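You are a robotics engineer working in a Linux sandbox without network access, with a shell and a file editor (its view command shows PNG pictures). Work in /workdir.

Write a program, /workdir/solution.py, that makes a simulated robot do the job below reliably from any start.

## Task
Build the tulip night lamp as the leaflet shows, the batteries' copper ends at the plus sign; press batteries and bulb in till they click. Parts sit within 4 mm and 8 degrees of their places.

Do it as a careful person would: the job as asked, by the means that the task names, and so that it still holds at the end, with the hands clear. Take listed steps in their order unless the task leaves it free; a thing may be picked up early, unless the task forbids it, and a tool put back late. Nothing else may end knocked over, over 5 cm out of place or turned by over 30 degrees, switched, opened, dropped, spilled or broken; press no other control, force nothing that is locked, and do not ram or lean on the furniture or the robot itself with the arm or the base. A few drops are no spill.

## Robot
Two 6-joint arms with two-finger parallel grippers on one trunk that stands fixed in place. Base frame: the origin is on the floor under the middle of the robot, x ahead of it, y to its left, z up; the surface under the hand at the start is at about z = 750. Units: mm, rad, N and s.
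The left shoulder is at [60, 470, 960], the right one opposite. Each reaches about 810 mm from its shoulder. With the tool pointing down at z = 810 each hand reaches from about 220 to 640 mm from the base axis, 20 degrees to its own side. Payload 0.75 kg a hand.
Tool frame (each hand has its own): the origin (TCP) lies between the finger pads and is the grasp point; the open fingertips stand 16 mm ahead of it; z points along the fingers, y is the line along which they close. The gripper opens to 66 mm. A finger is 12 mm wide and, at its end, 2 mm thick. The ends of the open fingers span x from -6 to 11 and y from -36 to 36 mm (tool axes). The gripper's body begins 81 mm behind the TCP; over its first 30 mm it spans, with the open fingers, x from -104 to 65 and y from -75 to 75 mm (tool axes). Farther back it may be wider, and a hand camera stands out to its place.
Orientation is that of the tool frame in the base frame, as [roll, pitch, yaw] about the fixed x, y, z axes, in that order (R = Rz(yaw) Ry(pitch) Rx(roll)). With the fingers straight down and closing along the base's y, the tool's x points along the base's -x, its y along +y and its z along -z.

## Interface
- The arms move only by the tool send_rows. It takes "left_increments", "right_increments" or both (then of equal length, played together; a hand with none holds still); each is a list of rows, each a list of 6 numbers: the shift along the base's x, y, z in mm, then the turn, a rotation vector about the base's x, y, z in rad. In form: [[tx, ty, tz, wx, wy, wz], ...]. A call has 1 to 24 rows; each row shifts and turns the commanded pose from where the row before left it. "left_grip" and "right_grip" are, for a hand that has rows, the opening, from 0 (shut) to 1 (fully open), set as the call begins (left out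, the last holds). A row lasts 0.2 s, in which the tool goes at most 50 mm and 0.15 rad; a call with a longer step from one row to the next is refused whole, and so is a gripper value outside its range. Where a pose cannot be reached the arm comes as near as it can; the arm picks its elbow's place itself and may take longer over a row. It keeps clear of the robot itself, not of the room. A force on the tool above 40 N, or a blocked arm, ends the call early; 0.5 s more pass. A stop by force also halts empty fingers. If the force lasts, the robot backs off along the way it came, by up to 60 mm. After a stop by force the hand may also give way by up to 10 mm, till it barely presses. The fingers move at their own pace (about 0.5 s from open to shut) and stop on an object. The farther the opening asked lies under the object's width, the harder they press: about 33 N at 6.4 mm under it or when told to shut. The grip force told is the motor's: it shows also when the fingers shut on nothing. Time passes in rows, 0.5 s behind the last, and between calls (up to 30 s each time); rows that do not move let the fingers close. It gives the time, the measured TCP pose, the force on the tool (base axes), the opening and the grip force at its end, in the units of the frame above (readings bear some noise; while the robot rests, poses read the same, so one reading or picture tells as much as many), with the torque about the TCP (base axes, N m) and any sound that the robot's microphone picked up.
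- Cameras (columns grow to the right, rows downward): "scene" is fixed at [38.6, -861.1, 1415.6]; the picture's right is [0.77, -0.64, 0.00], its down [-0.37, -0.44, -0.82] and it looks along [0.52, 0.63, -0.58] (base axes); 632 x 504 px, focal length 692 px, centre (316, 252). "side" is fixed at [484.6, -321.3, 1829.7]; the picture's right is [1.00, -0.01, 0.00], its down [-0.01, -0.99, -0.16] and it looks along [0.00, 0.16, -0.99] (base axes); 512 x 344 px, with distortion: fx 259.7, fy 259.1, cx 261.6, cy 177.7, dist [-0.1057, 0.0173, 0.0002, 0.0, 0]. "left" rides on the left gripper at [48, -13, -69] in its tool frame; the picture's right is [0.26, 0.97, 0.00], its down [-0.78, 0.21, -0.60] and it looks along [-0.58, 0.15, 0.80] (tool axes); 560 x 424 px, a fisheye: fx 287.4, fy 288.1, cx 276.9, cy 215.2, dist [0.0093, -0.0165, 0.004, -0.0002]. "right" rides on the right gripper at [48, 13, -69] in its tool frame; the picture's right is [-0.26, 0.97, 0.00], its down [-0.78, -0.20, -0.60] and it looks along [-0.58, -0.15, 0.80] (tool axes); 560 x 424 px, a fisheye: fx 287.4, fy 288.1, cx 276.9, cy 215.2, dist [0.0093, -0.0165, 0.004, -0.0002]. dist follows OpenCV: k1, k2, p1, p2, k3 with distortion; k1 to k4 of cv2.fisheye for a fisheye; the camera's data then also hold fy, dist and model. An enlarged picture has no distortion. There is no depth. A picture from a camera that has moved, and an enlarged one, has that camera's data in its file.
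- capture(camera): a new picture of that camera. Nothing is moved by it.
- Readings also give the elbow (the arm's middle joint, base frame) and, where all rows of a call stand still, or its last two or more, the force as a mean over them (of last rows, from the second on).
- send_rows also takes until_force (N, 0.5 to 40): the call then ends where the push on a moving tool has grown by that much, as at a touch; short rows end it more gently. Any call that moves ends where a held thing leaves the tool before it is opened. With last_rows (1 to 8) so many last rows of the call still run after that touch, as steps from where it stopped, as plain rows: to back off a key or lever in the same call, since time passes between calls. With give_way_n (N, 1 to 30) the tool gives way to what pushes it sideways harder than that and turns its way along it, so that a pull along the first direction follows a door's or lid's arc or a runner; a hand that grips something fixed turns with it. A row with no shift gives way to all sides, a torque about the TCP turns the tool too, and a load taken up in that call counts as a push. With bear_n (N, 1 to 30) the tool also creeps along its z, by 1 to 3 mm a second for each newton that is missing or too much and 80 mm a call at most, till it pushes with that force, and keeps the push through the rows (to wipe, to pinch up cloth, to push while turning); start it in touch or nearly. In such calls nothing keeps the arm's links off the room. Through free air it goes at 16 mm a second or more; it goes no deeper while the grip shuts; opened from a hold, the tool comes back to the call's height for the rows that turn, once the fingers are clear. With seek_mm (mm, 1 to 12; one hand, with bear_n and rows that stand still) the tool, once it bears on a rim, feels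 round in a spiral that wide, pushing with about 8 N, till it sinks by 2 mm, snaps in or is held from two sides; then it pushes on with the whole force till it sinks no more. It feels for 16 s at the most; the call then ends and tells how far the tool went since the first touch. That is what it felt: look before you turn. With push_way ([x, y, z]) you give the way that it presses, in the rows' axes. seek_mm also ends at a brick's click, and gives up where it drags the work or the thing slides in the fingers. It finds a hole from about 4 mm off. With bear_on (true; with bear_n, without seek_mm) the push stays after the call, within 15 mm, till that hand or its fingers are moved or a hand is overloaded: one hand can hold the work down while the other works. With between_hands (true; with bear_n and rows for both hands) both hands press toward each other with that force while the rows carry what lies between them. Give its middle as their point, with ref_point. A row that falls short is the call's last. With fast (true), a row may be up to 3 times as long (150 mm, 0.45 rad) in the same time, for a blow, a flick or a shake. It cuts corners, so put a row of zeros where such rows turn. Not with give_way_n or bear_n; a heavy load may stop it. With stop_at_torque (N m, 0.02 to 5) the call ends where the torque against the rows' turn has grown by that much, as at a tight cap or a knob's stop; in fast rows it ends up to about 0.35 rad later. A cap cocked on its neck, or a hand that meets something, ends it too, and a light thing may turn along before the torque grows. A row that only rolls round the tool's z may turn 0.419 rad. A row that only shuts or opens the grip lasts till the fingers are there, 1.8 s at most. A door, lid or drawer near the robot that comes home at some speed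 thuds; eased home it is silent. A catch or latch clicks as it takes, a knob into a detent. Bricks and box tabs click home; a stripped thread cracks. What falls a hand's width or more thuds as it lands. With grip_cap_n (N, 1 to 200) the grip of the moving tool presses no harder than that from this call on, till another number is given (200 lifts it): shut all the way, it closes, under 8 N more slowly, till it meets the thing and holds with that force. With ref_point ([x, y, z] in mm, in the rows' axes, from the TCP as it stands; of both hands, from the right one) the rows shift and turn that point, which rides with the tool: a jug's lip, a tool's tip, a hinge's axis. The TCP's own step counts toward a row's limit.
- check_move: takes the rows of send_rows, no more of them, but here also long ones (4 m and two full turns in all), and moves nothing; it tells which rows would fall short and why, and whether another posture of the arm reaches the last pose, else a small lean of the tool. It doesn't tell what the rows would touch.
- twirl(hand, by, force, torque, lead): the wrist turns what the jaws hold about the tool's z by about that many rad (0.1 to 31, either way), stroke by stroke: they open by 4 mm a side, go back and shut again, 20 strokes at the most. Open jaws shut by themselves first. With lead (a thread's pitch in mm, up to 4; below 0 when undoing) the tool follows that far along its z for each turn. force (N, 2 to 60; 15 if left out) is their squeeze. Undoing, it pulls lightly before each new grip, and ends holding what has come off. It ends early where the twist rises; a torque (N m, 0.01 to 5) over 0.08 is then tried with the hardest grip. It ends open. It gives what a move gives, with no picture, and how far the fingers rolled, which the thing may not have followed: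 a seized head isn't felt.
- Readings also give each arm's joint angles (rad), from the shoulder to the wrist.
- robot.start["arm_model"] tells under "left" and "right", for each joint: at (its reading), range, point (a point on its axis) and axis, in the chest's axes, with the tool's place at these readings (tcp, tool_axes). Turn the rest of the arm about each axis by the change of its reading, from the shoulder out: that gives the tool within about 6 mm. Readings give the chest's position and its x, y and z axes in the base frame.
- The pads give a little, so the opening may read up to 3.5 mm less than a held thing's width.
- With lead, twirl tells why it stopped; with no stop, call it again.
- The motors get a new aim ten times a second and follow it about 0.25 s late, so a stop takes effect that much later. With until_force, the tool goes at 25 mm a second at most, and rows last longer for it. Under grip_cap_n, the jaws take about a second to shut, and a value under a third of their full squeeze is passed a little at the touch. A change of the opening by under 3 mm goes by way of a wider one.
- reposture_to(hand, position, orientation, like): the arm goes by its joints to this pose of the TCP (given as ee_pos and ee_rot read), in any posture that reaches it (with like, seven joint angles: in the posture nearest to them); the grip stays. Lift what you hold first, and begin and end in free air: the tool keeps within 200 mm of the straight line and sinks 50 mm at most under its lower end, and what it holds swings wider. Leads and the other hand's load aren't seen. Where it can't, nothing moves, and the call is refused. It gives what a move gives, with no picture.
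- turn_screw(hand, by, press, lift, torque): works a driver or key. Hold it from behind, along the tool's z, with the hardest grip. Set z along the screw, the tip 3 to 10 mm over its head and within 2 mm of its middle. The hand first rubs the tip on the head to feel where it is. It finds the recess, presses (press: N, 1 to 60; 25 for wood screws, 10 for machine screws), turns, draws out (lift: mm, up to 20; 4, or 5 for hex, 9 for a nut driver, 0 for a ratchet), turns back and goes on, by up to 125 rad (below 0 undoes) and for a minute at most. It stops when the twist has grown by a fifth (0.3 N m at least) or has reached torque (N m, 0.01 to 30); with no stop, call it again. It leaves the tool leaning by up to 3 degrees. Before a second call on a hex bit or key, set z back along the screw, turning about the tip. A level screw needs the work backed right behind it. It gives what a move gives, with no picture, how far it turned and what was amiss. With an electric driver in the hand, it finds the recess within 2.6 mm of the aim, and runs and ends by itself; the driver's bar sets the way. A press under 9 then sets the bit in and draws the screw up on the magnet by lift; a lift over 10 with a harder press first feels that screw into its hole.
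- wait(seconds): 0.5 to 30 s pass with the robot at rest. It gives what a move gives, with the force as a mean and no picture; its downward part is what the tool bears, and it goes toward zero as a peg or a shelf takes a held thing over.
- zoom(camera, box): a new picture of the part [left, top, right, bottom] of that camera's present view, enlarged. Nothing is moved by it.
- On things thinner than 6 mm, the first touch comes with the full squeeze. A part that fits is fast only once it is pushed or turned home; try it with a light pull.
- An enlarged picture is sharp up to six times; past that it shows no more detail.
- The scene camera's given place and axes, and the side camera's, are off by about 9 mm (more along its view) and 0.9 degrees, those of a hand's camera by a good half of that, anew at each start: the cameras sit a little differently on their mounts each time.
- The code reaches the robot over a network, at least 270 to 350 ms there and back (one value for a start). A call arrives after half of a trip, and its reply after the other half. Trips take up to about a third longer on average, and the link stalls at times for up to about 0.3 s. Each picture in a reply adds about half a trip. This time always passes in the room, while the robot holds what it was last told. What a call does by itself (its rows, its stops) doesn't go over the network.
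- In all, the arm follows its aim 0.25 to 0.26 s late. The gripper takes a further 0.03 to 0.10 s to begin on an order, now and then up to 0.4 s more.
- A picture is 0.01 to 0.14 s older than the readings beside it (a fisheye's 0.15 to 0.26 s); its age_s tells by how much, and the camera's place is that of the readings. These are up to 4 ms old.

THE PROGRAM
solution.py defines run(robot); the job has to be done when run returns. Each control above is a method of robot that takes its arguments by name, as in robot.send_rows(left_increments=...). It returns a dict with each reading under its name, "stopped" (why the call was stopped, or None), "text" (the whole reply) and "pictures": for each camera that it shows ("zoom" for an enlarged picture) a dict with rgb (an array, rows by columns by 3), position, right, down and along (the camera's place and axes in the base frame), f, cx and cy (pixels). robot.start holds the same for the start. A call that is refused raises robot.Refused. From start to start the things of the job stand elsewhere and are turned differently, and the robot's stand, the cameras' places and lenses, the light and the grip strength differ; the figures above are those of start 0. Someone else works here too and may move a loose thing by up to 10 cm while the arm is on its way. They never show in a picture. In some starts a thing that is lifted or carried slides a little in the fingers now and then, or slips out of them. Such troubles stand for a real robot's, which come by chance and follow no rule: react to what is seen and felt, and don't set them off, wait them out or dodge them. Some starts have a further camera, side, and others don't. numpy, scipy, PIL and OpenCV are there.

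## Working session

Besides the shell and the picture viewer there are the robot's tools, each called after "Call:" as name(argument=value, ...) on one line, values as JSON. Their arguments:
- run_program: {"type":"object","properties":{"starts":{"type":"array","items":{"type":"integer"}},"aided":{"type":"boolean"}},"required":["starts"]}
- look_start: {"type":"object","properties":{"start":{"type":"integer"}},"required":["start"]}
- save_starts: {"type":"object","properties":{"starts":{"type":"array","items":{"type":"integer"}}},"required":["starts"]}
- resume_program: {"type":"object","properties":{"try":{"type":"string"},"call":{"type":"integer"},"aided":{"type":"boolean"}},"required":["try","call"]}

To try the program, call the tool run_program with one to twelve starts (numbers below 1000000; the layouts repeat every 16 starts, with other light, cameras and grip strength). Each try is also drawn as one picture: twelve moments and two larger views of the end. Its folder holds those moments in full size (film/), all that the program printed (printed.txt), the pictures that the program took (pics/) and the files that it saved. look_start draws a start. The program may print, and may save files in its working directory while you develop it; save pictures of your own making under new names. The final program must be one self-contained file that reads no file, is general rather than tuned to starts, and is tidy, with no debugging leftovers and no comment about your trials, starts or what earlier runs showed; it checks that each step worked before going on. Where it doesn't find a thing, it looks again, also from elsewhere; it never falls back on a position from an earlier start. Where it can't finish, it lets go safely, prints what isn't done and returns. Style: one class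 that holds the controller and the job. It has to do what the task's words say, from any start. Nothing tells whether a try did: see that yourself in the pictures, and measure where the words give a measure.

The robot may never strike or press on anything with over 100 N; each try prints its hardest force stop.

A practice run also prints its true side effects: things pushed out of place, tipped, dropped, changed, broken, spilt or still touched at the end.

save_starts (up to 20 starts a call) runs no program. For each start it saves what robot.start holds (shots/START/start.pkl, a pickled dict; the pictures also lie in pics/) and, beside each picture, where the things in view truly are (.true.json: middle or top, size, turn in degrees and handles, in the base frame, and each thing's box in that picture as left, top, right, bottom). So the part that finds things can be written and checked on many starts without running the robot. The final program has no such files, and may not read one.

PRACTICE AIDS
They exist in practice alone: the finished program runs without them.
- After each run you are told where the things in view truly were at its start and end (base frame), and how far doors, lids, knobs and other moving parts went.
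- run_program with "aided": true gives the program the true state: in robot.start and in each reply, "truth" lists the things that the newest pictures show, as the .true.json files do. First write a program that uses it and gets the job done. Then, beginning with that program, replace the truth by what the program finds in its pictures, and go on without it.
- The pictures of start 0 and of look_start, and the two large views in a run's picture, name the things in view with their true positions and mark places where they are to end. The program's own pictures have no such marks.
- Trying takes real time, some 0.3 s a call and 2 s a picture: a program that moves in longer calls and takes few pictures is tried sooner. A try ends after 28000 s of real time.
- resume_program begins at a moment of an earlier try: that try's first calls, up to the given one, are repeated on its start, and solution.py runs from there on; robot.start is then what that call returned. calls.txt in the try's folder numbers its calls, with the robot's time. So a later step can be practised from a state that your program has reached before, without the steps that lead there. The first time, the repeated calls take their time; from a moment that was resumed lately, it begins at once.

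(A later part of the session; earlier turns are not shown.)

Call:
run_program(starts=[193,195,197,198,200,201,202,203,205,206,207,208], aided=true)

```text
start 193: the program ran to its end; ended at 1276 s after 653 calls; force stops 0; side effects: none; picture: runs/037_start193/film.png
truly, at the start (base frame, mm): wooden lamp foot middle [492.0, -62.0, 771.0], turned 180.0 degrees; green moss deck middle [331.0, -147.0, 770.0], turned -23.0 degrees; pink chenille tulip middle [378.0, 215.0, 810.0], turned -90.0 degrees; pink chenille tulip middle [378.0, 140.0, 810.0], turned -90.0 degrees; pink chenille tulip middle [378.0, 65.0, 810.0], turned -90.0 degrees; clear dome middle [395.0, -330.0, 842.0], turned 0.0 degrees; pink bow ring middle [330.0, -39.0, 757.0], turned -3.0 degrees; teal battery middle [255.0, 229.0, 765.0], turned -150.0 degrees; teal battery middle [228.0, 53.0, 757.0], turned 73.0 degrees; plug-in bulb middle [392.0, 315.0, 757.0], turned -56.0 degrees; tulip board middle [335.0, 140.0, 764.0], turned -90.0 degrees; dome board middle [315.0, -268.0, 754.0], turned -89.0 degrees; green floral tape roll middle [510.0, 395.0, 756.0], turned -90.0 degrees; night lamp leaflet middle [710.0, 15.0, 926.0], turned -90.0 degrees; pink pipe cleaner flower middle [608.0, 230.0, 769.0], turned -84.0 degrees; spare glue stick middle [475.0, 520.0, 753.0], turned -86.0 degrees
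truly, at the end (base frame, mm): wooden lamp foot middle [491.0, -62.0, 771.0], turned 180.0 degrees; green moss deck middle [491.0, -61.0, 792.0], turned -61.0 degrees; pink chenille tulip middle [511.0, -54.0, 839.0], turned -166.0 degrees; pink chenille tulip middle [478.0, -52.0, 839.0], turned -131.0 degrees; pink chenille tulip middle [493.0, -78.0, 839.0], turned -66.0 degrees; clear dome middle [489.0, -61.0, 869.0], turned 1.0 degrees; pink bow ring middle [489.0, -56.0, 935.0], turned 180.0 degrees; teal battery middle [491.0, -41.0, 769.0], turned 180.0 degrees; teal battery middle [491.0, -83.0, 769.0], turned 179.0 degrees; plug-in bulb middle [491.0, -61.0, 814.0], turned 104.0 degrees; dome board middle [315.0, -267.0, 754.0], turned -89.0 degrees; spare glue stick middle [475.0, 520.0, 753.0], turned -86.0 degrees; green floral tape roll middle [510.0, 395.0, 756.0], turned -90.0 degrees; pliers middle [548.0, 498.0, 758.0], turned -80.0 degrees; tulip board middle [335.0, 140.0, 764.0], turned -90.0 degrees; tan rubber band middle [601.0, -501.0, 751.0]
FORCED bulb 12.9 1.4
FORCED ring 34 5.0

start 195: the program ran to its end; ended at 1207 s after 634 calls; force stops 0; side effects: none; picture: runs/037_start195/film.png
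truly, at the start (base frame, mm): wooden lamp foot middle [314.0, -198.0, 771.0], turned 130.0 degrees; green moss deck middle [379.0, -483.0, 770.0], turned -87.0 degrees; pink chenille tulip middle [365.0, 118.0, 810.0], turned -94.0 degrees; pink chenille tulip middle [360.0, 43.0, 810.0], turned -94.0 degrees; pink chenille tulip middle [355.0, -32.0, 810.0], turned -94.0 degrees; clear dome middle [539.0, -327.0, 834.0], turned -15.0 degrees; pink bow ring middle [504.0, -23.0, 757.0], turned 175.0 degrees; teal battery middle [444.0, -209.0, 757.0], turned 63.0 degrees; teal battery middle [390.0, 197.0, 757.0], turned 118.0 degrees; plug-in bulb middle [297.0, 10.0, 765.0], turned -7.0 degrees; tulip board middle [317.0, 46.0, 764.0], turned -94.0 degrees; night lamp leaflet middle [710.0, -85.0, 926.0], turned -90.0 degrees; green floral tape roll middle [510.0, 295.0, 756.0], turned -90.0 degrees; dome board middle [374.0, -490.0, 754.0], turned -99.0 degrees; spare glue stick middle [475.0, 420.0, 753.0], turned -86.0 degrees
truly, at the end (base frame, mm): wooden lamp foot middle [314.0, -197.0, 771.0], turned 130.0 degrees; green moss deck middle [314.0, -196.0, 792.0], turned 11.0 degrees; pink chenille tulip middle [306.0, -175.0, 839.0], turned -77.0 degrees; pink chenille tulip middle [333.0, -206.0, 839.0], turned -65.0 degrees; pink chenille tulip middle [295.0, -208.0, 839.0], turned -112.0 degrees; clear dome middle [315.0, -196.0, 869.0], turned 22.0 degrees; pink bow ring middle [319.0, -193.0, 935.0], turned 132.0 degrees; teal battery middle [330.0, -183.0, 769.0], turned 130.0 degrees; plug-in bulb middle [314.0, -196.0, 814.0], turned -58.0 degrees; dome board middle [374.0, -490.0, 754.0], turned -99.0 degrees; spare glue stick middle [475.0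, 420.0, 753.0], turned -86.0 degrees; pliers middle [548.0, 398.0, 758.0], turned -80.0 degrees; green floral tape roll middle [510.0, 295.0, 756.0], turned -90.0 degrees
FORCED bulb 12.9 1.9
FORCED ring 34 3.0

start 197: the program ran to its end; ended at 1089 s after 531 calls; force stops 0; side effects: none; picture: runs/037_start197/film.png
truly, at the start (base frame, mm): wooden lamp foot middle [482.0, -217.0, 771.0], turned 79.0 degrees; green moss deck middle [416.0, -392.0, 770.0], turned 18.0 degrees; pink chenille tulip middle [343.0, 150.0, 810.0], turned -83.0 degrees; pink chenille tulip middle [353.0, 76.0, 810.0], turned -83.0 degrees; pink chenille tulip middle [363.0, 1.0, 810.0], turned -83.0 degrees; clear dome middle [460.0, -567.0, 841.0], turned -18.0 degrees; pink bow ring middle [286.0, -292.0, 757.0], turned -31.0 degrees; teal battery middle [251.0, -169.0, 757.0], turned -81.0 degrees; teal battery middle [412.0, 69.0, 762.0], turned 10.0 degrees; plug-in bulb middle [276.0, 160.0, 765.0], turned 87.0 degrees; tulip board middle [311.0, 70.0, 764.0], turned -83.0 degrees; green floral tape roll middle [510.0, 295.0, 756.0], turned -90.0 degrees; spare glue stick middle [475.0, 420.0, 753.0], turned -86.0 degrees; night lamp leaflet middle [721.0, -102.0, 926.0], turned -89.0 degrees; pink pipe cleaner flower middle [608.0, 130.0, 769.0], turned -84.0 degrees
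truly, at the end (base frame, mm): wooden lamp foot middle [482.0, -218.0, 771.0], turned 79.0 degrees; green moss deck middle [483.0, -217.0, 792.0], turned 79.0 degrees; pink chenille tulip middle [500.0, -202.0, 839.0], turned -81.0 degrees; pink chenille tulip middle [486.0, -239.0, 839.0], turned -114.0 degrees; pink chenille tulip middle [464.0, -214.0, 839.0], turned -136.0 degrees; clear dome middle [483.0, -217.0, 869.0], turned 26.0 degrees; pink bow ring middle [487.0, -217.0, 935.0], turned 79.0 degrees; teal battery middle [461.0, -214.0, 769.0], turned 80.0 degrees; teal battery middle [503.0, -221.0, 770.0], turned 80.0 degrees; plug-in bulb middle [483.0, -217.0, 814.0], turned 168.0 degrees; dome board middle [357.0, -475.0, 754.0], turned -88.0 degrees; spare glue stick middle [475.0, 420.0, 753.0], turned -86.0 degrees; pliers middle [548.0, 398.0, 758.0], turned -80.0 degrees; green floral tape roll middle [510.0, 295.0, 756.0], turned -90.0 degrees
truly, parts that move: glue gun trigger turns from 0 (shut) to 22 (open) degrees: -0 at the start, -0 to -0 on the way, -0 at the end
FORCED bulb 12.9 2.8
FORCED ring 34 2.0

start 198: the program ran to its end; ended at 1166 s after 603 calls; force stops 0; side effects: none; picture: runs/037_start198/film.png
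truly, at the start (base frame, mm): wooden lamp foot middle [566.0, -191.0, 771.0], turned -90.0 degrees; green moss deck middle [591.0, -358.0, 767.0], turned -29.0 degrees; pink chenille tulip middle [440.0, 96.0, 810.0], turned -86.0 degrees; pink chenille tulip middle [446.0, 22.0, 810.0], turned -86.0 degrees; pink chenille tulip middle [451.0, -53.0, 810.0], turned -86.0 degrees; clear dome middle [397.0, -516.0, 842.0], turned -95.0 degrees; pink bow ring middle [417.0, -152.0, 757.0], turned 142.0 degrees; teal battery middle [582.0, -17.0, 757.0], turned -71.0 degrees; teal battery middle [423.0, 227.0, 757.0], turned -47.0 degrees; plug-in bulb middle [399.0, 13.0, 765.0], turned -12.0 degrees; tulip board middle [403.0, 19.0, 764.0], turned -86.0 degrees; green floral tape roll middle [610.0, 295.0, 756.0], turned -90.0 degrees; pliers middle [648.0, 398.0, 758.0], turned -80.0 degrees
truly, at the end (base frame, mm): wooden lamp foot middle [564.0, -191.0, 771.0], turned -90.0 degrees; green moss deck middle [565.0, -190.0, 792.0], turned 31.0 degrees; pink chenille tulip middle [581.0, -191.0, 839.0], turned -136.0 degrees; pink chenille tulip middle [550.0, -172.0, 839.0], turned -137.0 degrees; pink chenille tulip middle [555.0, -212.0, 839.0], turned -67.0 degrees; clear dome middle [564.0, -191.0, 869.0], turned -78.0 degrees; pink bow ring middle [560.0, -191.0, 935.0], turned -86.0 degrees; teal battery middle [585.0, -192.0, 770.0], turned -91.0 degrees; teal battery middle [543.0, -191.0, 770.0], turned -90.0 degrees; plug-in bulb middle [565.0, -190.0, 814.0], turned 72.0 degrees; dome board middle [465.0, -449.0, 754.0], turned -89.0 degrees; spare glue stick middle [575.0, 420.0, 753.0], turned -86.0 degrees
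truly, parts that move: glue gun switch turns from -12 (shut) to 12 (open) degrees: 12 at the start, 12 to 12 on the way, 12 at the end
FORCED bulb 12.9 6.0
FORCED ring 34 2.8

start 200: the program ran to its end; ended at 1026 s after 543 calls; force stops 0; side effects: none; picture: runs/037_start200/film.png
truly, at the start (base frame, mm): wooden lamp foot middle [512.0, -204.0, 771.0], turned 125.0 degrees; green moss deck middle [416.0, -406.0, 770.0], turned 44.0 degrees; pink chenille tulip middle [478.0, 115.0, 810.0], turned -90.0 degrees; pink chenille tulip middle [478.0, 40.0, 810.0], turned -90.0 degrees; pink chenille tulip middle [478.0, -35.0, 810.0], turned -90.0 degrees; clear dome middle [528.0, -593.0, 842.0], turned -162.0 degrees; pink bow ring middle [357.0, 113.0, 765.0], turned 124.0 degrees; teal battery middle [455.0, 173.0, 757.0], turned 180.0 degrees; teal battery middle [372.0, -189.0, 757.0], turned 108.0 degrees; plug-in bulb middle [543.0, -28.0, 757.0], turned 106.0 degrees; tulip board middle [435.0, 40.0, 764.0], turned -90.0 degrees; green floral tape roll middle [610.0, 295.0, 756.0], turned -90.0 degrees; dome board middle [448.0, -488.0, 754.0], turned -92.0 degrees; spare glue stick middle [575.0, 420.0, 753.0], turned -86.0 degrees
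truly, at the end (base frame, mm): wooden lamp foot middle [512.0, -203.0, 771.0], turned 126.0 degrees; green moss deck middle [511.0, -204.0, 792.0], turned 6.0 degrees; pink chenille tulip middle [527.0, -215.0, 839.0], turned -84.0 degrees; pink chenille tulip middle [512.0, -181.0, 839.0], turned 175.0 degrees; pink chenille tulip middle [491.0, -214.0, 839.0], turned -103.0 degrees; clear dome middle [512.0, -204.0, 869.0], turned -116.0 degrees; pink bow ring middle [515.0, -201.0, 935.0], turned 126.0 degrees; teal battery middle [529.0, -191.0, 769.0], turned 125.0 degrees; teal battery middle [495.0, -216.0, 769.0], turned 125.0 degrees; plug-in bulb middle [511.0, -204.0, 814.0], turned 156.0 degrees; dome board middle [448.0, -488.0, 754.0], turned -92.0 degrees; spare glue stick middle [575.0, 420.0, 753.0], turned -86.0 degrees
truly, parts that move: glue gun trigger turns from 0 (shut) to 22 (open) degrees: -0 at the start, -0 to -0 on the way, -0 at the end; glue gun switch turns from -12 (shut) to 12 (open) degrees: 12 at the start, 12 to 12 on the way, 12 at the end
FORCED bulb 4.1 62.0
FORCED ring 34 inf

start 201: the program ran to its end; ended at 1099 s after 563 calls; force stops 0; side effects: none; picture: runs/037_start201/film.png
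truly, at the start (base frame, mm): wooden lamp foot middle [295.0, -169.0, 771.0], turned -87.0 degrees; green moss deck middle [452.0, -253.0, 769.0], turned 168.0 degrees; pink chenille tulip middle [370.0, 171.0, 810.0], turned -91.0 degrees; pink chenille tulip middle [369.0, 96.0, 810.0], turned -91.0 degrees; pink chenille tulip middle [368.0, 21.0, 810.0], turned -91.0 degrees; clear dome middle [383.0, -495.0, 842.0], turned -122.0 degrees; pink bow ring middle [421.0, -58.0, 757.0], turned 166.0 degrees; teal battery middle [266.0, 207.0, 765.0], turned 31.0 degrees; teal battery middle [254.0, -50.0, 757.0], turned 38.0 degrees; plug-in bulb middle [467.0, 1.0, 757.0], turned 75.0 degrees; tulip board middle [326.0, 96.0, 764.0], turned -91.0 degrees; green floral tape roll middle [510.0, 345.0, 756.0], turned -90.0 degrees; dome board middle [354.0, -409.0, 754.0], turned -89.0 degrees; night lamp leaflet middle [698.0, -47.0, 926.0], turned -92.0 degrees
truly, at the end (base frame, mm): wooden lamp foot middle [295.0, -167.0, 771.0], turned -87.0 degrees; green moss deck middle [296.0, -167.0, 792.0], turned 153.0 degrees; pink chenille tulip middle [315.0, -169.0, 839.0], turned -158.0 degrees; pink chenille tulip middle [285.0, -148.0, 839.0], turned -156.0 degrees; pink chenille tulip middle [283.0, -185.0, 839.0], turned -98.0 degrees; clear dome middle [295.0, -169.0, 869.0], turned -58.0 degrees; pink bow ring middle [291.0, -169.0, 935.0], turned -89.0 degrees; teal battery middle [274.0, -168.0, 769.0], turned -86.0 degrees; teal battery middle [316.0, -166.0, 769.0], turned -86.0 degrees; plug-in bulb middle [296.0, -167.0, 814.0], turned -121.0 degrees; dome board middle [348.0, -412.0, 754.0], turned -88.0 degrees; spare glue stick middle [475.0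, 470.0, 753.0], turned -86.0 degrees; green floral tape roll middle [510.0, 345.0, 756.0], turned -90.0 degrees; pliers middle [548.0, 448.0, 758.0], turned -80.0 degrees
truly, parts that move: glue gun trigger turns from 0 (shut) to 22 (open) degrees: -0 at the start, -0 to -0 on the way, -0 at the end
FORCED bulb 4.1 3.6
FORCED ring 34 4.8

start 202: the program ran to its end; ended at 1519 s after 731 calls; force stops 0; side effects: none; picture: runs/037_start202/film.png
truly, at the start (base frame, mm): wooden lamp foot middle [585.0, -230.0, 771.0], turned -99.0 degrees; green moss deck middle [410.0, -416.0, 770.0], turned 80.0 degrees; pink chenille tulip middle [478.0, 65.0, 810.0], turned -90.0 degrees; pink chenille tulip middle [478.0, -10.0, 810.0], turned -90.0 degrees; pink chenille tulip middle [478.0, -85.0, 810.0], turned -90.0 degrees; clear dome middle [582.0, -571.0, 840.0], turned 101.0 degrees; pink bow ring middle [374.0, 137.0, 757.0], turned 67.0 degrees; teal battery middle [557.0, 21.0, 757.0], turned -94.0 degrees; teal battery middle [389.0, -199.0, 757.0], turned 72.0 degrees; plug-in bulb middle [433.0, -252.0, 757.0], turned 0.0 degrees; tulip board middle [435.0, -10.0, 764.0], turned -90.0 degrees; dome board middle [472.0, -499.0, 754.0], turned -87.0 degrees; green floral tape roll middle [610.0, 245.0, 756.0], turned -90.0 degrees; spare glue stick middle [575.0, 370.0, 753.0], turned -86.0 degrees
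truly, at the end (base frame, mm): wooden lamp foot middle [585.0, -230.0, 771.0], turned -98.0 degrees; green moss deck middle [585.0, -229.0, 792.0], turned 142.0 degrees; pink chenille tulip middle [602.0, -228.0, 839.0], turned -128.0 degrees; pink chenille tulip middle [573.0, -210.0, 839.0], turned -159.0 degrees; pink chenille tulip middle [570.0, -248.0, 839.0], turned -68.0 degrees; clear dome middle [585.0, -229.0, 869.0], turned 131.0 degrees; pink bow ring middle [428.0, -13.0, 765.0], turned -13.0 degrees; teal battery middle [605.0, -233.0, 769.0], turned -99.0 degrees; teal battery middle [564.0, -227.0, 769.0], turned -99.0 degrees; plug-in bulb middle [585.0, -229.0, 814.0], turned 46.0 degrees; dome board middle [472.0, -499.0, 754.0], turned -87.0 degrees; spare glue stick middle [575.0, 370.0, 753.0], turned -86.0 degrees
FORCED bulb 4.1 1.0
FORCED ring 34 4.3
Stopped: dev abort. Not in the lamp: ring.

start 203: the program ran to its end; ended at 843 s after 443 calls; force stops 0; side effects: none; picture: runs/037_start203/film.png
truly, at the start (base frame, mm): wooden lamp foot middle [332.0, -251.0, 771.0], turned -3.0 degrees; green moss deck middle [321.0, -408.0, 770.0], turned 105.0 degrees; pink chenille tulip middle [377.0, 48.0, 810.0], turned -88.0 degrees; pink chenille tulip middle [379.0, -27.0, 810.0], turned -88.0 degrees; pink chenille tulip middle [382.0, -102.0, 810.0], turned -88.0 degrees; clear dome middle [426.0, -650.0, 842.0], turned -88.0 degrees; pink bow ring middle [452.0, -308.0, 757.0], turned -95.0 degrees; teal battery middle [513.0, -89.0, 757.0], turned 59.0 degrees; teal battery middle [464.0, -219.0, 757.0], turned -159.0 degrees; plug-in bulb middle [480.0, -156.0, 757.0], turned 36.0 degrees; tulip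 board middle [337.0, -28.0, 764.0], turned -88.0 degrees; dome board middle [375.0, -544.0, 754.0], turned -98.0 degrees; green floral tape roll middle [510.0, 245.0, 756.0], turned -90.0 degrees; night lamp leaflet middle [686.0, -160.0, 926.0], turned -87.0 degrees
truly, at the end (base frame, mm): wooden lamp foot middle [332.0, -250.0, 771.0], turned -3.0 degrees; green moss deck middle [333.0, -249.0, 792.0], turned 117.0 degrees; pink chenille tulip middle [335.0, -234.0, 839.0], turned -82.0 degrees; pink chenille tulip middle [350.0, -260.0, 839.0], turned -32.0 degrees; pink chenille tulip middle [316.0, -257.0, 839.0], turned -113.0 degrees; clear dome middle [331.0, -250.0, 869.0], turned -23.0 degrees; pink bow ring middle [331.0, -254.0, 935.0], turned -4.0 degrees; teal battery middle [331.0, -271.0, 769.0], turned -3.0 degrees; teal battery middle [333.0, -229.0, 769.0], turned -3.0 degrees; plug-in bulb middle [333.0, -249.0, 814.0], turned -5.0 degrees; dome board middle [375.0, -544.0, 754.0], turned -98.0 degrees; spare glue stick middle [475.0, 370.0, 753.0], turned -86.0 degrees; pliers middle [548.0, 348.0, 758.0], turned -80.0 degrees; green floral tape roll middle [510.0, 245.0, 756.0], turned -90.0 degrees
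truly, parts that move: glue gun trigger turns from 0 (shut) to 22 (open) degrees: -0 at the start, -0 to -0 on the way, -0 at the end
FORCED bulb 12.9 1.3
FORCED ring 34 1.6

start 205: the program ran to its end; ended at 932 s after 483 calls; force stops 0; side effects: none; picture: runs/037_start205/film.png
truly, at the start (base frame, mm): wooden lamp foot middle [438.0, -123.0, 771.0], turned -96.0 degrees; green moss deck middle [330.0, -308.0, 770.0], turned 140.0 degrees; pink chenille tulip middle [342.0, 237.0, 810.0], turned -87.0 degrees; pink chenille tulip middle [346.0, 162.0, 810.0], turned -87.0 degrees; pink chenille tulip middle [350.0, 87.0, 810.0], turned -87.0 degrees; clear dome middle [514.0, -315.0, 839.0], turned 177.0 degrees; pink bow ring middle [254.0, -22.0, 757.0], turned 13.0 degrees; teal battery middle [356.0, -15.0, 757.0], turned -37.0 degrees; teal battery middle [286.0, 211.0, 765.0], turned -163.0 degrees; plug-in bulb middle [397.0, 122.0, 761.0], turned -49.0 degrees; tulip board middle [303.0, 160.0, 764.0], turned -87.0 degrees; green floral tape roll middle [510.0, 395.0, 756.0], turned -90.0 degrees; pink pipe cleaner flower middle [608.0, 230.0, 769.0], turned -84.0 degrees; spare glue stick middle [475.0, 520.0, 753.0], turned -86.0 degrees; night lamp leaflet middle [732.0, 8.0, 926.0], turned -87.0 degrees; dome board middle [386.0, -399.0, 754.0], turned -93.0 degrees
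truly, at the end (base frame, mm): wooden lamp foot middle [438.0, -122.0, 771.0], turned -96.0 degrees; green moss deck middle [439.0, -121.0, 792.0], turned 143.0 degrees; pink chenille tulip middle [456.0, -127.0, 839.0], turned -20.0 degrees; pink chenille tulip middle [430.0, -99.0, 839.0], turned -162.0 degrees; pink chenille tulip middle [423.0, -140.0, 839.0], turned -100.0 degrees; clear dome middle [437.0, -122.0, 869.0], turned -160.0 degrees; pink bow ring middle [433.0, -121.0, 935.0], turned -99.0 degrees; teal battery middle [459.0, -124.0, 769.0], turned -96.0 degrees; teal battery middle [417.0, -120.0, 769.0], turned -95.0 degrees; plug-in bulb middle [439.0, -121.0, 814.0], turned -24.0 degrees; dome board middle [386.0, -399.0, 754.0], turned -93.0 degrees; spare glue stick middle [475.0, 520.0, 753.0], turned -86.0 degrees; green floral tape roll middle [510.0, 395.0, 756.0], turned -90.0 degrees; pliers middle [548.0, 498.0, 758.0], turned -80.0 degrees; tulip board middle [303.0, 160.0, 764.0], turned -87.0 degrees
FORCED bulb 4.1 12.3
FORCED ring 34 237.5

start 206: the program ran to its end; ended at 1108 s after 589 calls; force stops 0; side effects: none; picture: runs/037_start206/film.png
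truly, at the start (base frame, mm): wooden lamp foot middle [484.0, -58.0, 771.0], turned -87.0 degrees; green moss deck middle [416.0, -295.0, 770.0], turned 176.0 degrees; pink chenille tulip middle [414.0, 262.0, 810.0], turned -98.0 degrees; pink chenille tulip middle [404.0, 188.0, 810.0], turned -98.0 degrees; pink chenille tulip middle [393.0, 114.0, 810.0], turned -98.0 degrees; clear dome middle [391.0, -428.0, 842.0], turned 88.0 degrees; pink bow ring middle [554.0, 61.0, 757.0], turned -84.0 degrees; teal battery middle [393.0, 323.0, 762.0], turned 56.0 degrees; teal battery middle [323.0, -123.0, 757.0], turned -134.0 degrees; plug-in bulb middle [373.0, -193.0, 765.0], turned 55.0 degrees; tulip board middle [362.0, 194.0, 764.0], turned -98.0 degrees; dome board middle [436.0, -328.0, 754.0], turned -99.0 degrees; night lamp leaflet middle [748.0, 60.0, 926.0], turned -91.0 degrees
truly, at the end (base frame, mm): wooden lamp foot middle [484.0, -58.0, 771.0], turned -87.0 degrees; green moss deck middle [483.0, -57.0, 792.0], turned 154.0 degrees; pink chenille tulip middle [506.0, -60.0, 839.0], turned -156.0 degrees; pink chenille tulip middle [472.0, -37.0, 839.0], turned -146.0 degrees; pink chenille tulip middle [478.0, -73.0, 839.0], turned -90.0 degrees; clear dome middle [482.0, -58.0, 869.0], turned 107.0 degrees; pink bow ring middle [478.0, -58.0, 935.0], turned -84.0 degrees; teal battery middle [463.0, -59.0, 769.0], turned -86.0 degrees; teal battery middle [505.0, -57.0, 769.0], turned -88.0 degrees; plug-in bulb middle [483.0, -57.0, 814.0], turned 94.0 degrees; dome board middle [436.0, -328.0, 754.0], turned -99.0 degrees; tulip board middle [362.0, 194.0, 764.0], turned -98.0 degrees; green floral tape roll middle [560.0, 445.0, 756.0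], turned -90.0 degrees; spare glue stick middle [525.0, 570.0, 753.0], turned -86.0 degrees
truly, parts that move: glue gun trigger turns from 0 (shut) to 22 (open) degrees: -0 at the start, -0 to -0 on the way, -0 at the end; glue gun switch turns from -12 (shut) to 12 (open) degrees: 12 at the start, 12 to 12 on the way, 12 at the end
FORCED bulb 4.1 1.0
FORCED ring 34 4.7

start 207: the program ran to its end; ended at 1013 s after 520 calls; force stops 0; side effects: none; picture: runs/037_start207/film.png
truly, at the start (base frame, mm): wooden lamp foot middle [344.0, -154.0, 771.0], turned 89.0 degrees; green moss deck middle [403.0, -367.0, 770.0], turned -83.0 degrees; pink chenille tulip middle [428.0, 165.0, 810.0], turned -90.0 degrees; pink chenille tulip middle [428.0, 90.0, 810.0], turned -90.0 degrees; pink chenille tulip middle [428.0, 15.0, 810.0], turned -90.0 degrees; clear dome middle [373.0, -506.0, 842.0], turned 87.0 degrees; pink bow ring middle [519.0, -102.0, 757.0], turned -39.0 degrees; teal battery middle [522.0, 60.0, 757.0], turned 67.0 degrees; teal battery middle [445.0, 246.0, 757.0], turned -138.0 degrees; plug-in bulb middle [416.0, 251.0, 757.0], turned -67.0 degrees; tulip board middle [385.0, 90.0, 764.0], turned -90.0 degrees; green floral tape roll middle [560.0, 345.0, 756.0], turned -90.0 degrees; night lamp leaflet middle [727.0, -39.0, 926.0], turned -89.0 degrees
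truly, at the end (base frame, mm): wooden lamp foot middle [343.0, -154.0, 771.0], turned 89.0 degrees; green moss deck middle [344.0, -153.0, 792.0], turned -30.0 degrees; pink chenille tulip middle [349.0, -136.0, 839.0], turned -156.0 degrees; pink chenille tulip middle [354.0, -175.0, 839.0], turned -72.0 degrees; pink chenille tulip middle [322.0, -152.0, 839.0], turned -125.0 degrees; clear dome middle [343.0, -153.0, 869.0], turned 146.0 degrees; pink bow ring middle [347.0, -153.0, 935.0], turned 90.0 degrees; teal battery middle [322.0, -154.0, 770.0], turned 90.0 degrees; teal battery middle [364.0, -154.0, 769.0], turned 89.0 degrees; plug-in bulb middle [344.0, -153.0, 814.0], turned -126.0 degrees; dome board middle [413.0, -445.0, 754.0], turned -83.0 degrees; spare glue stick middle [525.0, 470.0, 753.0], turned -86.0 degrees; green floral tape roll middle [560.0, 345.0, 756.0], turned -90.0 degrees; pliers middle [598.0, 448.0, 758.0], turned -80.0 degrees
truly, parts that move: glue gun trigger turns from 0 (shut) to 22 (open) degrees: -0 at the start, -0 to -0 on the way, -0 at the end
FORCED bulb 4.1 4.0
FORCED ring 34 inf

start 208: the program ran to its end; ended at 1070 s after 568 calls; force stops 0; side effects: none; picture: runs/037_start208/film.png
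truly, at the start (base frame, mm): wooden lamp foot middle [574.0, -199.0, 771.0], turned -176.0 degrees; green moss deck middle [432.0, -387.0, 770.0], turned -43.0 degrees; pink chenille tulip middle [469.0, 109.0, 810.0], turned -85.0 degrees; pink chenille tulip middle [476.0, 34.0, 810.0], turned -85.0 degrees; pink chenille tulip middle [483.0, -40.0, 810.0], turned -85.0 degrees; clear dome middle [485.0, -574.0, 842.0], turned -80.0 degrees; pink bow ring middle [578.0, -63.0, 757.0], turned 49.0 degrees; teal battery middle [376.0, 168.0, 757.0], turned 165.0 degrees; teal battery middle [416.0, -211.0, 757.0], turned 26.0 degrees; plug-in bulb middle [341.0, -239.0, 757.0], turned 136.0 degrees; tulip board middle [434.0, 30.0, 764.0], turned -85.0 degrees; green floral tape roll middle [610.0, 295.0, 756.0], turned -90.0 degrees
truly, at the end (base frame, mm): wooden lamp foot middle [574.0, -199.0, 771.0], turned -176.0 degrees; green moss deck middle [574.0, -198.0, 792.0], turned -57.0 degrees; pink chenille tulip middle [587.0, -185.0, 839.0], turned -128.0 degrees; pink chenille tulip middle [578.0, -221.0, 839.0], turned -100.0 degrees; pink chenille tulip middle [557.0, -185.0, 839.0], turned -137.0 degrees; clear dome middle [574.0, -200.0, 869.0], turned -14.0 degrees; pink bow ring middle [574.0, -196.0, 935.0], turned -177.0 degrees; teal battery middle [572.0, -178.0, 770.0], turned -177.0 degrees; teal battery middle [575.0, -220.0, 769.0], turned -177.0 degrees; plug-in bulb middle [574.0, -198.0, 814.0], turned -153.0 degrees; dome board middle [476.0, -487.0, 754.0], turned -91.0 degrees; spare glue stick middle [575.0, 420.0, 753.0], turned -86.0 degrees
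truly, parts that move: glue gun trigger turns from 0 (shut) to 22 (open) degrees: -0 at the start, -0 to -0 on the way, -0 at the end; glue gun switch turns from -12 (shut) to 12 (open) degrees: 12 at the start, 12 to 12 on the way, 12 at the end
FORCED bulb 4.1 0.7
FORCED ring 34 5.5
```

```bash
cd /workdir && python3 r2.py 037; awk '/=== install ring/{f=1} f' runs/037_start202/log.txt | grep -v "    mv" | cut -c1-190 | head -150
```

```text
193 BATT@78 |l90/5* P |r-75/2 P BATT@143 |l-75/7* P |r-75/1 P DECK@213 |r12/0 P BULB@241 |l90/6* P |r55/1 P TULI@306 |l48/4 P TULI@348 |r40/1 P TULI@388 |r25/2 P s3/1 DOME@433 |r32/0 P RING@473 |r45/15* ! slid P s7/2 s7/1 s6/1 ! X |l15/6* P |r30/3 ! P slid chk(T 2 6) |r30/2 SQ !
195 BATT@82 |l-75/6* P |r-75/2 P- |l-75/11* slid P s4/3 |r-75/1 P BATT@190 |r90/0 P DECK@222 |r-0/0 P BULB@251 |r-90/6* P s11/1 s12/0 s12/1 X |r-90/5* slid P s3/1 |r55/0 P TULI@382 |r33/0 P TULI@425 |r25/0 P TULI@465 |r15/1 P chk(N 0 0) DOME@523 |r22/0 P RING@563 |r45/13* ! slid P slid |r-0/0 ! P
197 BATT@81 |l-75/5* P- |l105/5* P slid |r90/0 P BATT@184 |r-90/0 P DECK@212 |r12/0 P slid BULB@240 |l90/7* P s4/1 |r75/2 P TULI@303 |r40/0 P TULI@345 |r25/0 P TULI@387 |r25/0 P DOME@424 |r22/0 P RING@464 |r45/12* P |r-0/0 ! P
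198 BATT@86 |l90/11* P |r-60/4 P BATT@150 |l135/18* slid LOST P- |l-135/19* P s5/2 |r-90/0 P DECK@245 |r12/0 P BULB@275 |r-90/11* P |r55/0 P TULI@335 |r40/0 P TULI@376 |r25/0 P TULI@419 |r25/0 P chk(N 0 0) DOME@469 |r32/0 P RING@510 |r45/12* ! ! ! P slid |r15/1 P X PUSH-0.72
200 BATT@93 |l-75/16* P |r-75/4 P BATT@163 |r90/0 P DECK@191 |r12/0 P BULB@219 |r-102/21* P s3/6 |r55/0 P TULI@287 |r48/6 P chk(N 0 0) TULI@337 |r40/0 P slid s5/3 slid slid slid slid s37/14 slid slid s3/1 TULI@421 |r25/0 P DOME@460 |r22/0 P RING@502 |r30/3 P !
201 BATT@74 |l-75/5* P |r-90/0 P BATT@142 |r90/0 P slid DECK@177 |r12/0 P BULB@205 |l90/10* P |r90/3 P TULI@273 |l40/3 P TULI@324 |r33/0 P TULI@364 |r25/0 P DOME@406 |r22/0 P RING@443 |r45/14* P s6/5 s9/3 s9/2 X |r-0/0 ! ! P X PUSH-0.2
202 BATT@77 |l-135/23* P s4/2 |r105/6* P- |r90/12* P |r90/1 P BATT@203 |l60/7* P s4/2 |r-75/4 P- |r-75/3 P slid DECK@314 |r12/0 P- |r12/0 ! LOST P- |r12/0 P BULB@363 |r-90/8* P |r55/0 P TULI@427 |r40/0 P chk(N 0 0) TULI@473 |r33/0 P TULI@517 |r25/0 P DOME@556 |r32/0 P s11/0 slid RING@618 |l45/14* P- |l15/6* P s3/2 |r30/2 P- |r30/2 P- |r-30/6 P- |l15/9* P- |r15/2 P- |l15/9* P- |r15/2 P- |l15/9* P- Exception: dev abort
203 BATT@80 |r105/1 P BATT@111 |r-90/0 P DECK@146 |r-0/0 P BULB@173 |r90/6* P |r65/1 P TULI@228 |r25/0 P chk(N 0 0) TULI@274 |r25/0 P TULI@313 |r15/0 P DOME@355 |r22/0 P RING@390 |r45/11* ! ! P- |r-0/0 P
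205 BATT@88 |l-90/4* P |r-90/0 P BATT@152 |r-90/0 P DECK@189 |r-0/0 P BULB@218 |l90/19* LOST P- |l65/2 P TULI@273 |l57/6 P chk(T 2 4) TULI@311 |r40/1 P TULI@356 |r25/0 P chk(T 3 1) DOME@395 |r22/0 P RING@436 |r-0/0 ! ! P s4/4
206 BATT@77 |l90/5* P |r-75/1 P BATT@144 |r-75/1 P DECK@175 |r12/0 P BULB@205 |r90/8* P slid s2/13 slid s2/6 |r55/0 P TULI@283 |l40/3 P TULI@353 |l40/1 P s3/1 chk(T 1 4) TULI@392 |r40/0 P DOME@438 |r32/0 P RING@482 |l45/14* ! slid P |r30/2 P- |r30/5 P- |r-15/8 ! P !
207 BATT@80 |l105/6* P |r90/0 P BATT@140 |l-60/10* P |r90/0 P DECK@203 |r12/0 P BULB@233 |l100/11* P |r90/3 P TULI@293 |l40/2 P TULI@360 |r33/0 P TULI@402 |r25/0 P s3/1 DOME@441 |r22/0 P RING@476 |r15/1 ! P slid s4/2
208 BATT@94 |l-75/7* P s4/1 |r-75/2 P BATT@161 |r75/1 P DECK@191 |r12/0 P BULB@219 |r90/7* P |r55/0 P TULI@279 |r48/4 P TULI@329 |r33/0 P chk(N 0 0) TULI@368 |r25/0 P ! P slid DOME@443 |r32/0 P slid RING@480 |r45/15* SQ ! |r15/4 ! P X PUSH0.52
[618 1226s] === install ring
[620 1232s] fit find ring 0.93 moved [-18.6   4.6  -4.4  -0.3   0.1   0.8] vs [-12.6   9.   -0.7]
[622 1238s] fit track ring 0.81 moved [ 0.4  0.2 -0.1 -0.1  0.2  0.1] vs [-12.2   9.3  -0.8]
[622 1238s] plan ring [357.1 148.1 748. ] left cost 14.3 via [430.3  -3.9 758. ] lean 45 gap 47
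[626 1252s] fit track ring 0.24 moved [ 0.6  0.4 -0.  -0.3  0.  -0. ] vs [-11.5   9.8  -0.8]
[626 1252s] picked False
[628 1257s] fit find ring 0.86 moved [17.4 -8.7  3.4  0.9  0.4 -0.8] vs [5.2 0.4 2.6]
[630 1262s] fit track ring 0.91 moved [ 0.1  1.   0.6 -0.4 -0.  -0.3] vs [5.3 1.5 3.2]
[630 1262s] plan ring [374.6 140.5 752. ] left cost 6.4 via [430.3  -3.9 758. ] lean 15 gap 39
[633 1270s] fit track ring 0.91 moved [-0.6  1.  -0.4  0.1 -0.1  0. ] vs [4.7 2.5 2.8]
[640 1283s] fit held ring 0.83 moved [-0.5  0.5  1.   0.6  0.5  0.2] vs [3.1 2.5 2.6]
[640 1283s] picked True
[642 1288s] fit held ring 0.80 moved [ 0.1  0.2  0.  -0.4 -0.1  0.1] vs [5.3 4.8 2.7]
[650 1300s] sunk 1.58
[651 1300s] fit held ring 0.81 moved [-0.1  0.5  1.   1.1  0.5 -0.2] vs [5.5 5.  3.7]
[651 1300s] seated True 3.01 1.7 False
[653 1306s] placed True
[655 1308s] fit find ring 0.90 moved [-0.1 -1.6 -1.1 -0.6 -1.2  1.4] vs [5.4 3.5 2.7]
[658 1317s] fit track ring 0.85 moved [-0.7 -2.5 -0.5 -0.3 -0.  -0. ] vs [4.6 1.  2.2]
[658 1317s] plan ring [428.4  -6.9 758.9] right cost 2.3 final lean 30 gap 39
[661 1329s] fit track ring 0.14 moved [0.7 0.9 0.9 0.  0.2 0.1] vs [5.3 1.9 3.1]
[661 1329s] picked False
[663 1332s] fit find ring 0.83 moved [-14.3   7.9  -2.1  -0.4   0.    0.8] vs [-9.6  9.   0.1]
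[665 1338s] fit track ring 0.92 moved [-0.5 -0.1 -0.2  0.  -0.2 -0. ] vs [-10.1   8.9  -0.1]
[665 1338s] plan ring [413.7   0.9 756.6] right cost 2.3 final lean 30 gap 39
[668 1346s] fit track ring 0.79 moved [0.3 0.5 0.4 0.1 0.  0. ] vs [-9.7  9.3  0.2]
[668 1346s] fit track board 0.15 moved [-0.   1.1  0.   0.   0.  -0. ] vs [5.3 4.5 0. ]
[676 1363s] picked False
[678 1365s] fit find ring 0.84 moved [ 2.9 -0.6 -0.1 -0.4 -0.2 -8.2] vs [-9.6  8.8  0.2]
[680 1372s] fit track ring 0.92 moved [-0.1  0.4 -0.3  0.2 -0.1 -0. ] vs [-9.7  9.2 -0.1]
[680 1372s] plan ring [416.8   1.2 756.6] right cost 6.5 final lean -30 gap 39
[682 1377s] fit track ring 0.88 moved [ 0.   0.8  1.  -0.   0.2  0. ] vs [-9.7 10.   0.9]
[682 1377s] fit track board 0.00 moved [-0.  0.  0.  0.  0.  0.] vs [5.3 3.4 0. ]
[690 1393s] picked False
[692 1398s] fit find ring 0.86 moved [ 1.4 -0.2 -0.5 -0.5  0.2 -7.1] vs [-10.9  10.    0.5]
[695 1409s] fit track ring 0.77 moved [ 0.6 -0.3 -0.3  0.4 -0.3  0. ] vs [-10.4   9.6   0.2]
[695 1409s] plan ring [418.8   1.5 756.9] left cost 9.1 via [434.7  -6.5 758. ] lean 15 gap 47
[699 1422s] fit track ring 0.18 moved [-1.3 -0.1 -1.  -0.  -0.  -0. ] vs [-11.7   9.5  -0.9]
[699 1422s] picked False
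[701 1425s] fit find ring 0.83 moved [14.3 -6.8  2.7  0.4  0.7 -0.8] vs [3.9 2.8 2.8]
[704 1433s] fit track ring 0.90 moved [ 1.8  0.7 -0.7  0.2 -0.5  0. ] vs [5.7 3.4 2.1]
[704 1433s] plan ring [434.9  -4.7 758.9] right cost 2.3 final lean 15 gap 39
[707 1445s] fit track ring 0.21 moved [ 0.3 -0.3  0.4  0.   0.1 -0. ] vs [6.  3.1 2.5]
[707 1445s] picked False
[709 1448s] fit find ring 0.80 moved [-16.7   5.3  -1.5  -1.   -0.7   0.4] vs [-11.1   8.8   0.7]
[711 1453s] fit track ring 0.85 moved [ 0.2  0.9 -0.5  0.5  0.6  0.4] vs [-10.8   9.6   0.2]
[711 1453s] plan ring [418.3   1.5 756.9] left cost 9.3 via [434.7  -6.5 758. ] lean 15 gap 47
[714 1465s] fit track ring 0.18 moved [-1.8 -2.  -1.  -0.1 -0.  -0. ] vs [-12.5   7.6  -0.8]
[714 1465s] picked False
[716 1468s] fit find ring 0.85 moved [15.  -7.   1.7  0.5 -0.  -0.6] vs [4.2 2.5 1.8]
[719 1479s] fit track ring 0.76 moved [ 1.3 -0.7 -0.2 -0.6  0.7 -0.7] vs [5.5 1.9 1.7]
[719 1479s] plan ring [434.6  -6.2 758.4] right cost 2.3 final lean 15 gap 39
[723 1493s] fit track ring 0.22 moved [ 1.4  1.   0.9  0.2 -0.1  0.1] vs [6.8 2.9 2.6]
[723 1493s] picked False
[725 1496s] fit find ring 0.81 moved [-16.2   7.3  -0.7  -0.4  -1.3   0.9] vs [-10.9   9.2   1.1]
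[727 1501s] fit track ring 0.80 moved [ 0.1  0.5 -0.8  0.6  0.4  0.3] vs [-10.6   9.6   0.2]
[727 1501s] plan ring [418.5   1.6 756.9] left cost 9.2 via [434.7  -6.5 758. ] lean 15 gap 47
[730 1513s] fit track ring 0.11 moved [-0.8 -0.2 -0.6 -0.   0.   0. ] vs [-11.5   9.5  -0.5]
[730 1513s] picked False
Traceback (most recent call last):
  File "solution.py", line 1941, in run
    builder.build()
    ~~~~~~~~~~~~~^^
  File "solution.py", line 1925, in build
    self.install(ring, dome, RING_SEAT)
    ~~~~~~~~~~~~^^^^^^^^^^^^^^^^^^^^^^^
  File "solution.py", line 2025, in install
    return Base.install(s,t,*a)
           ~~~~~~~~~~~~^^^^^^^^
  File "solution.py", line 1854, in install
    self.find(thing)
    ~~~~~~~~~^^^^^^^
  File "solution.py", line 2028, in find
    if s.finds>MAXFINDS: raise Exception('dev abort')
                         ^^^^^^^^^^^^^^^^^^^^^^^^^^^^
Exception: dev abort
[731 1519s] end cpu 145.481592417
```

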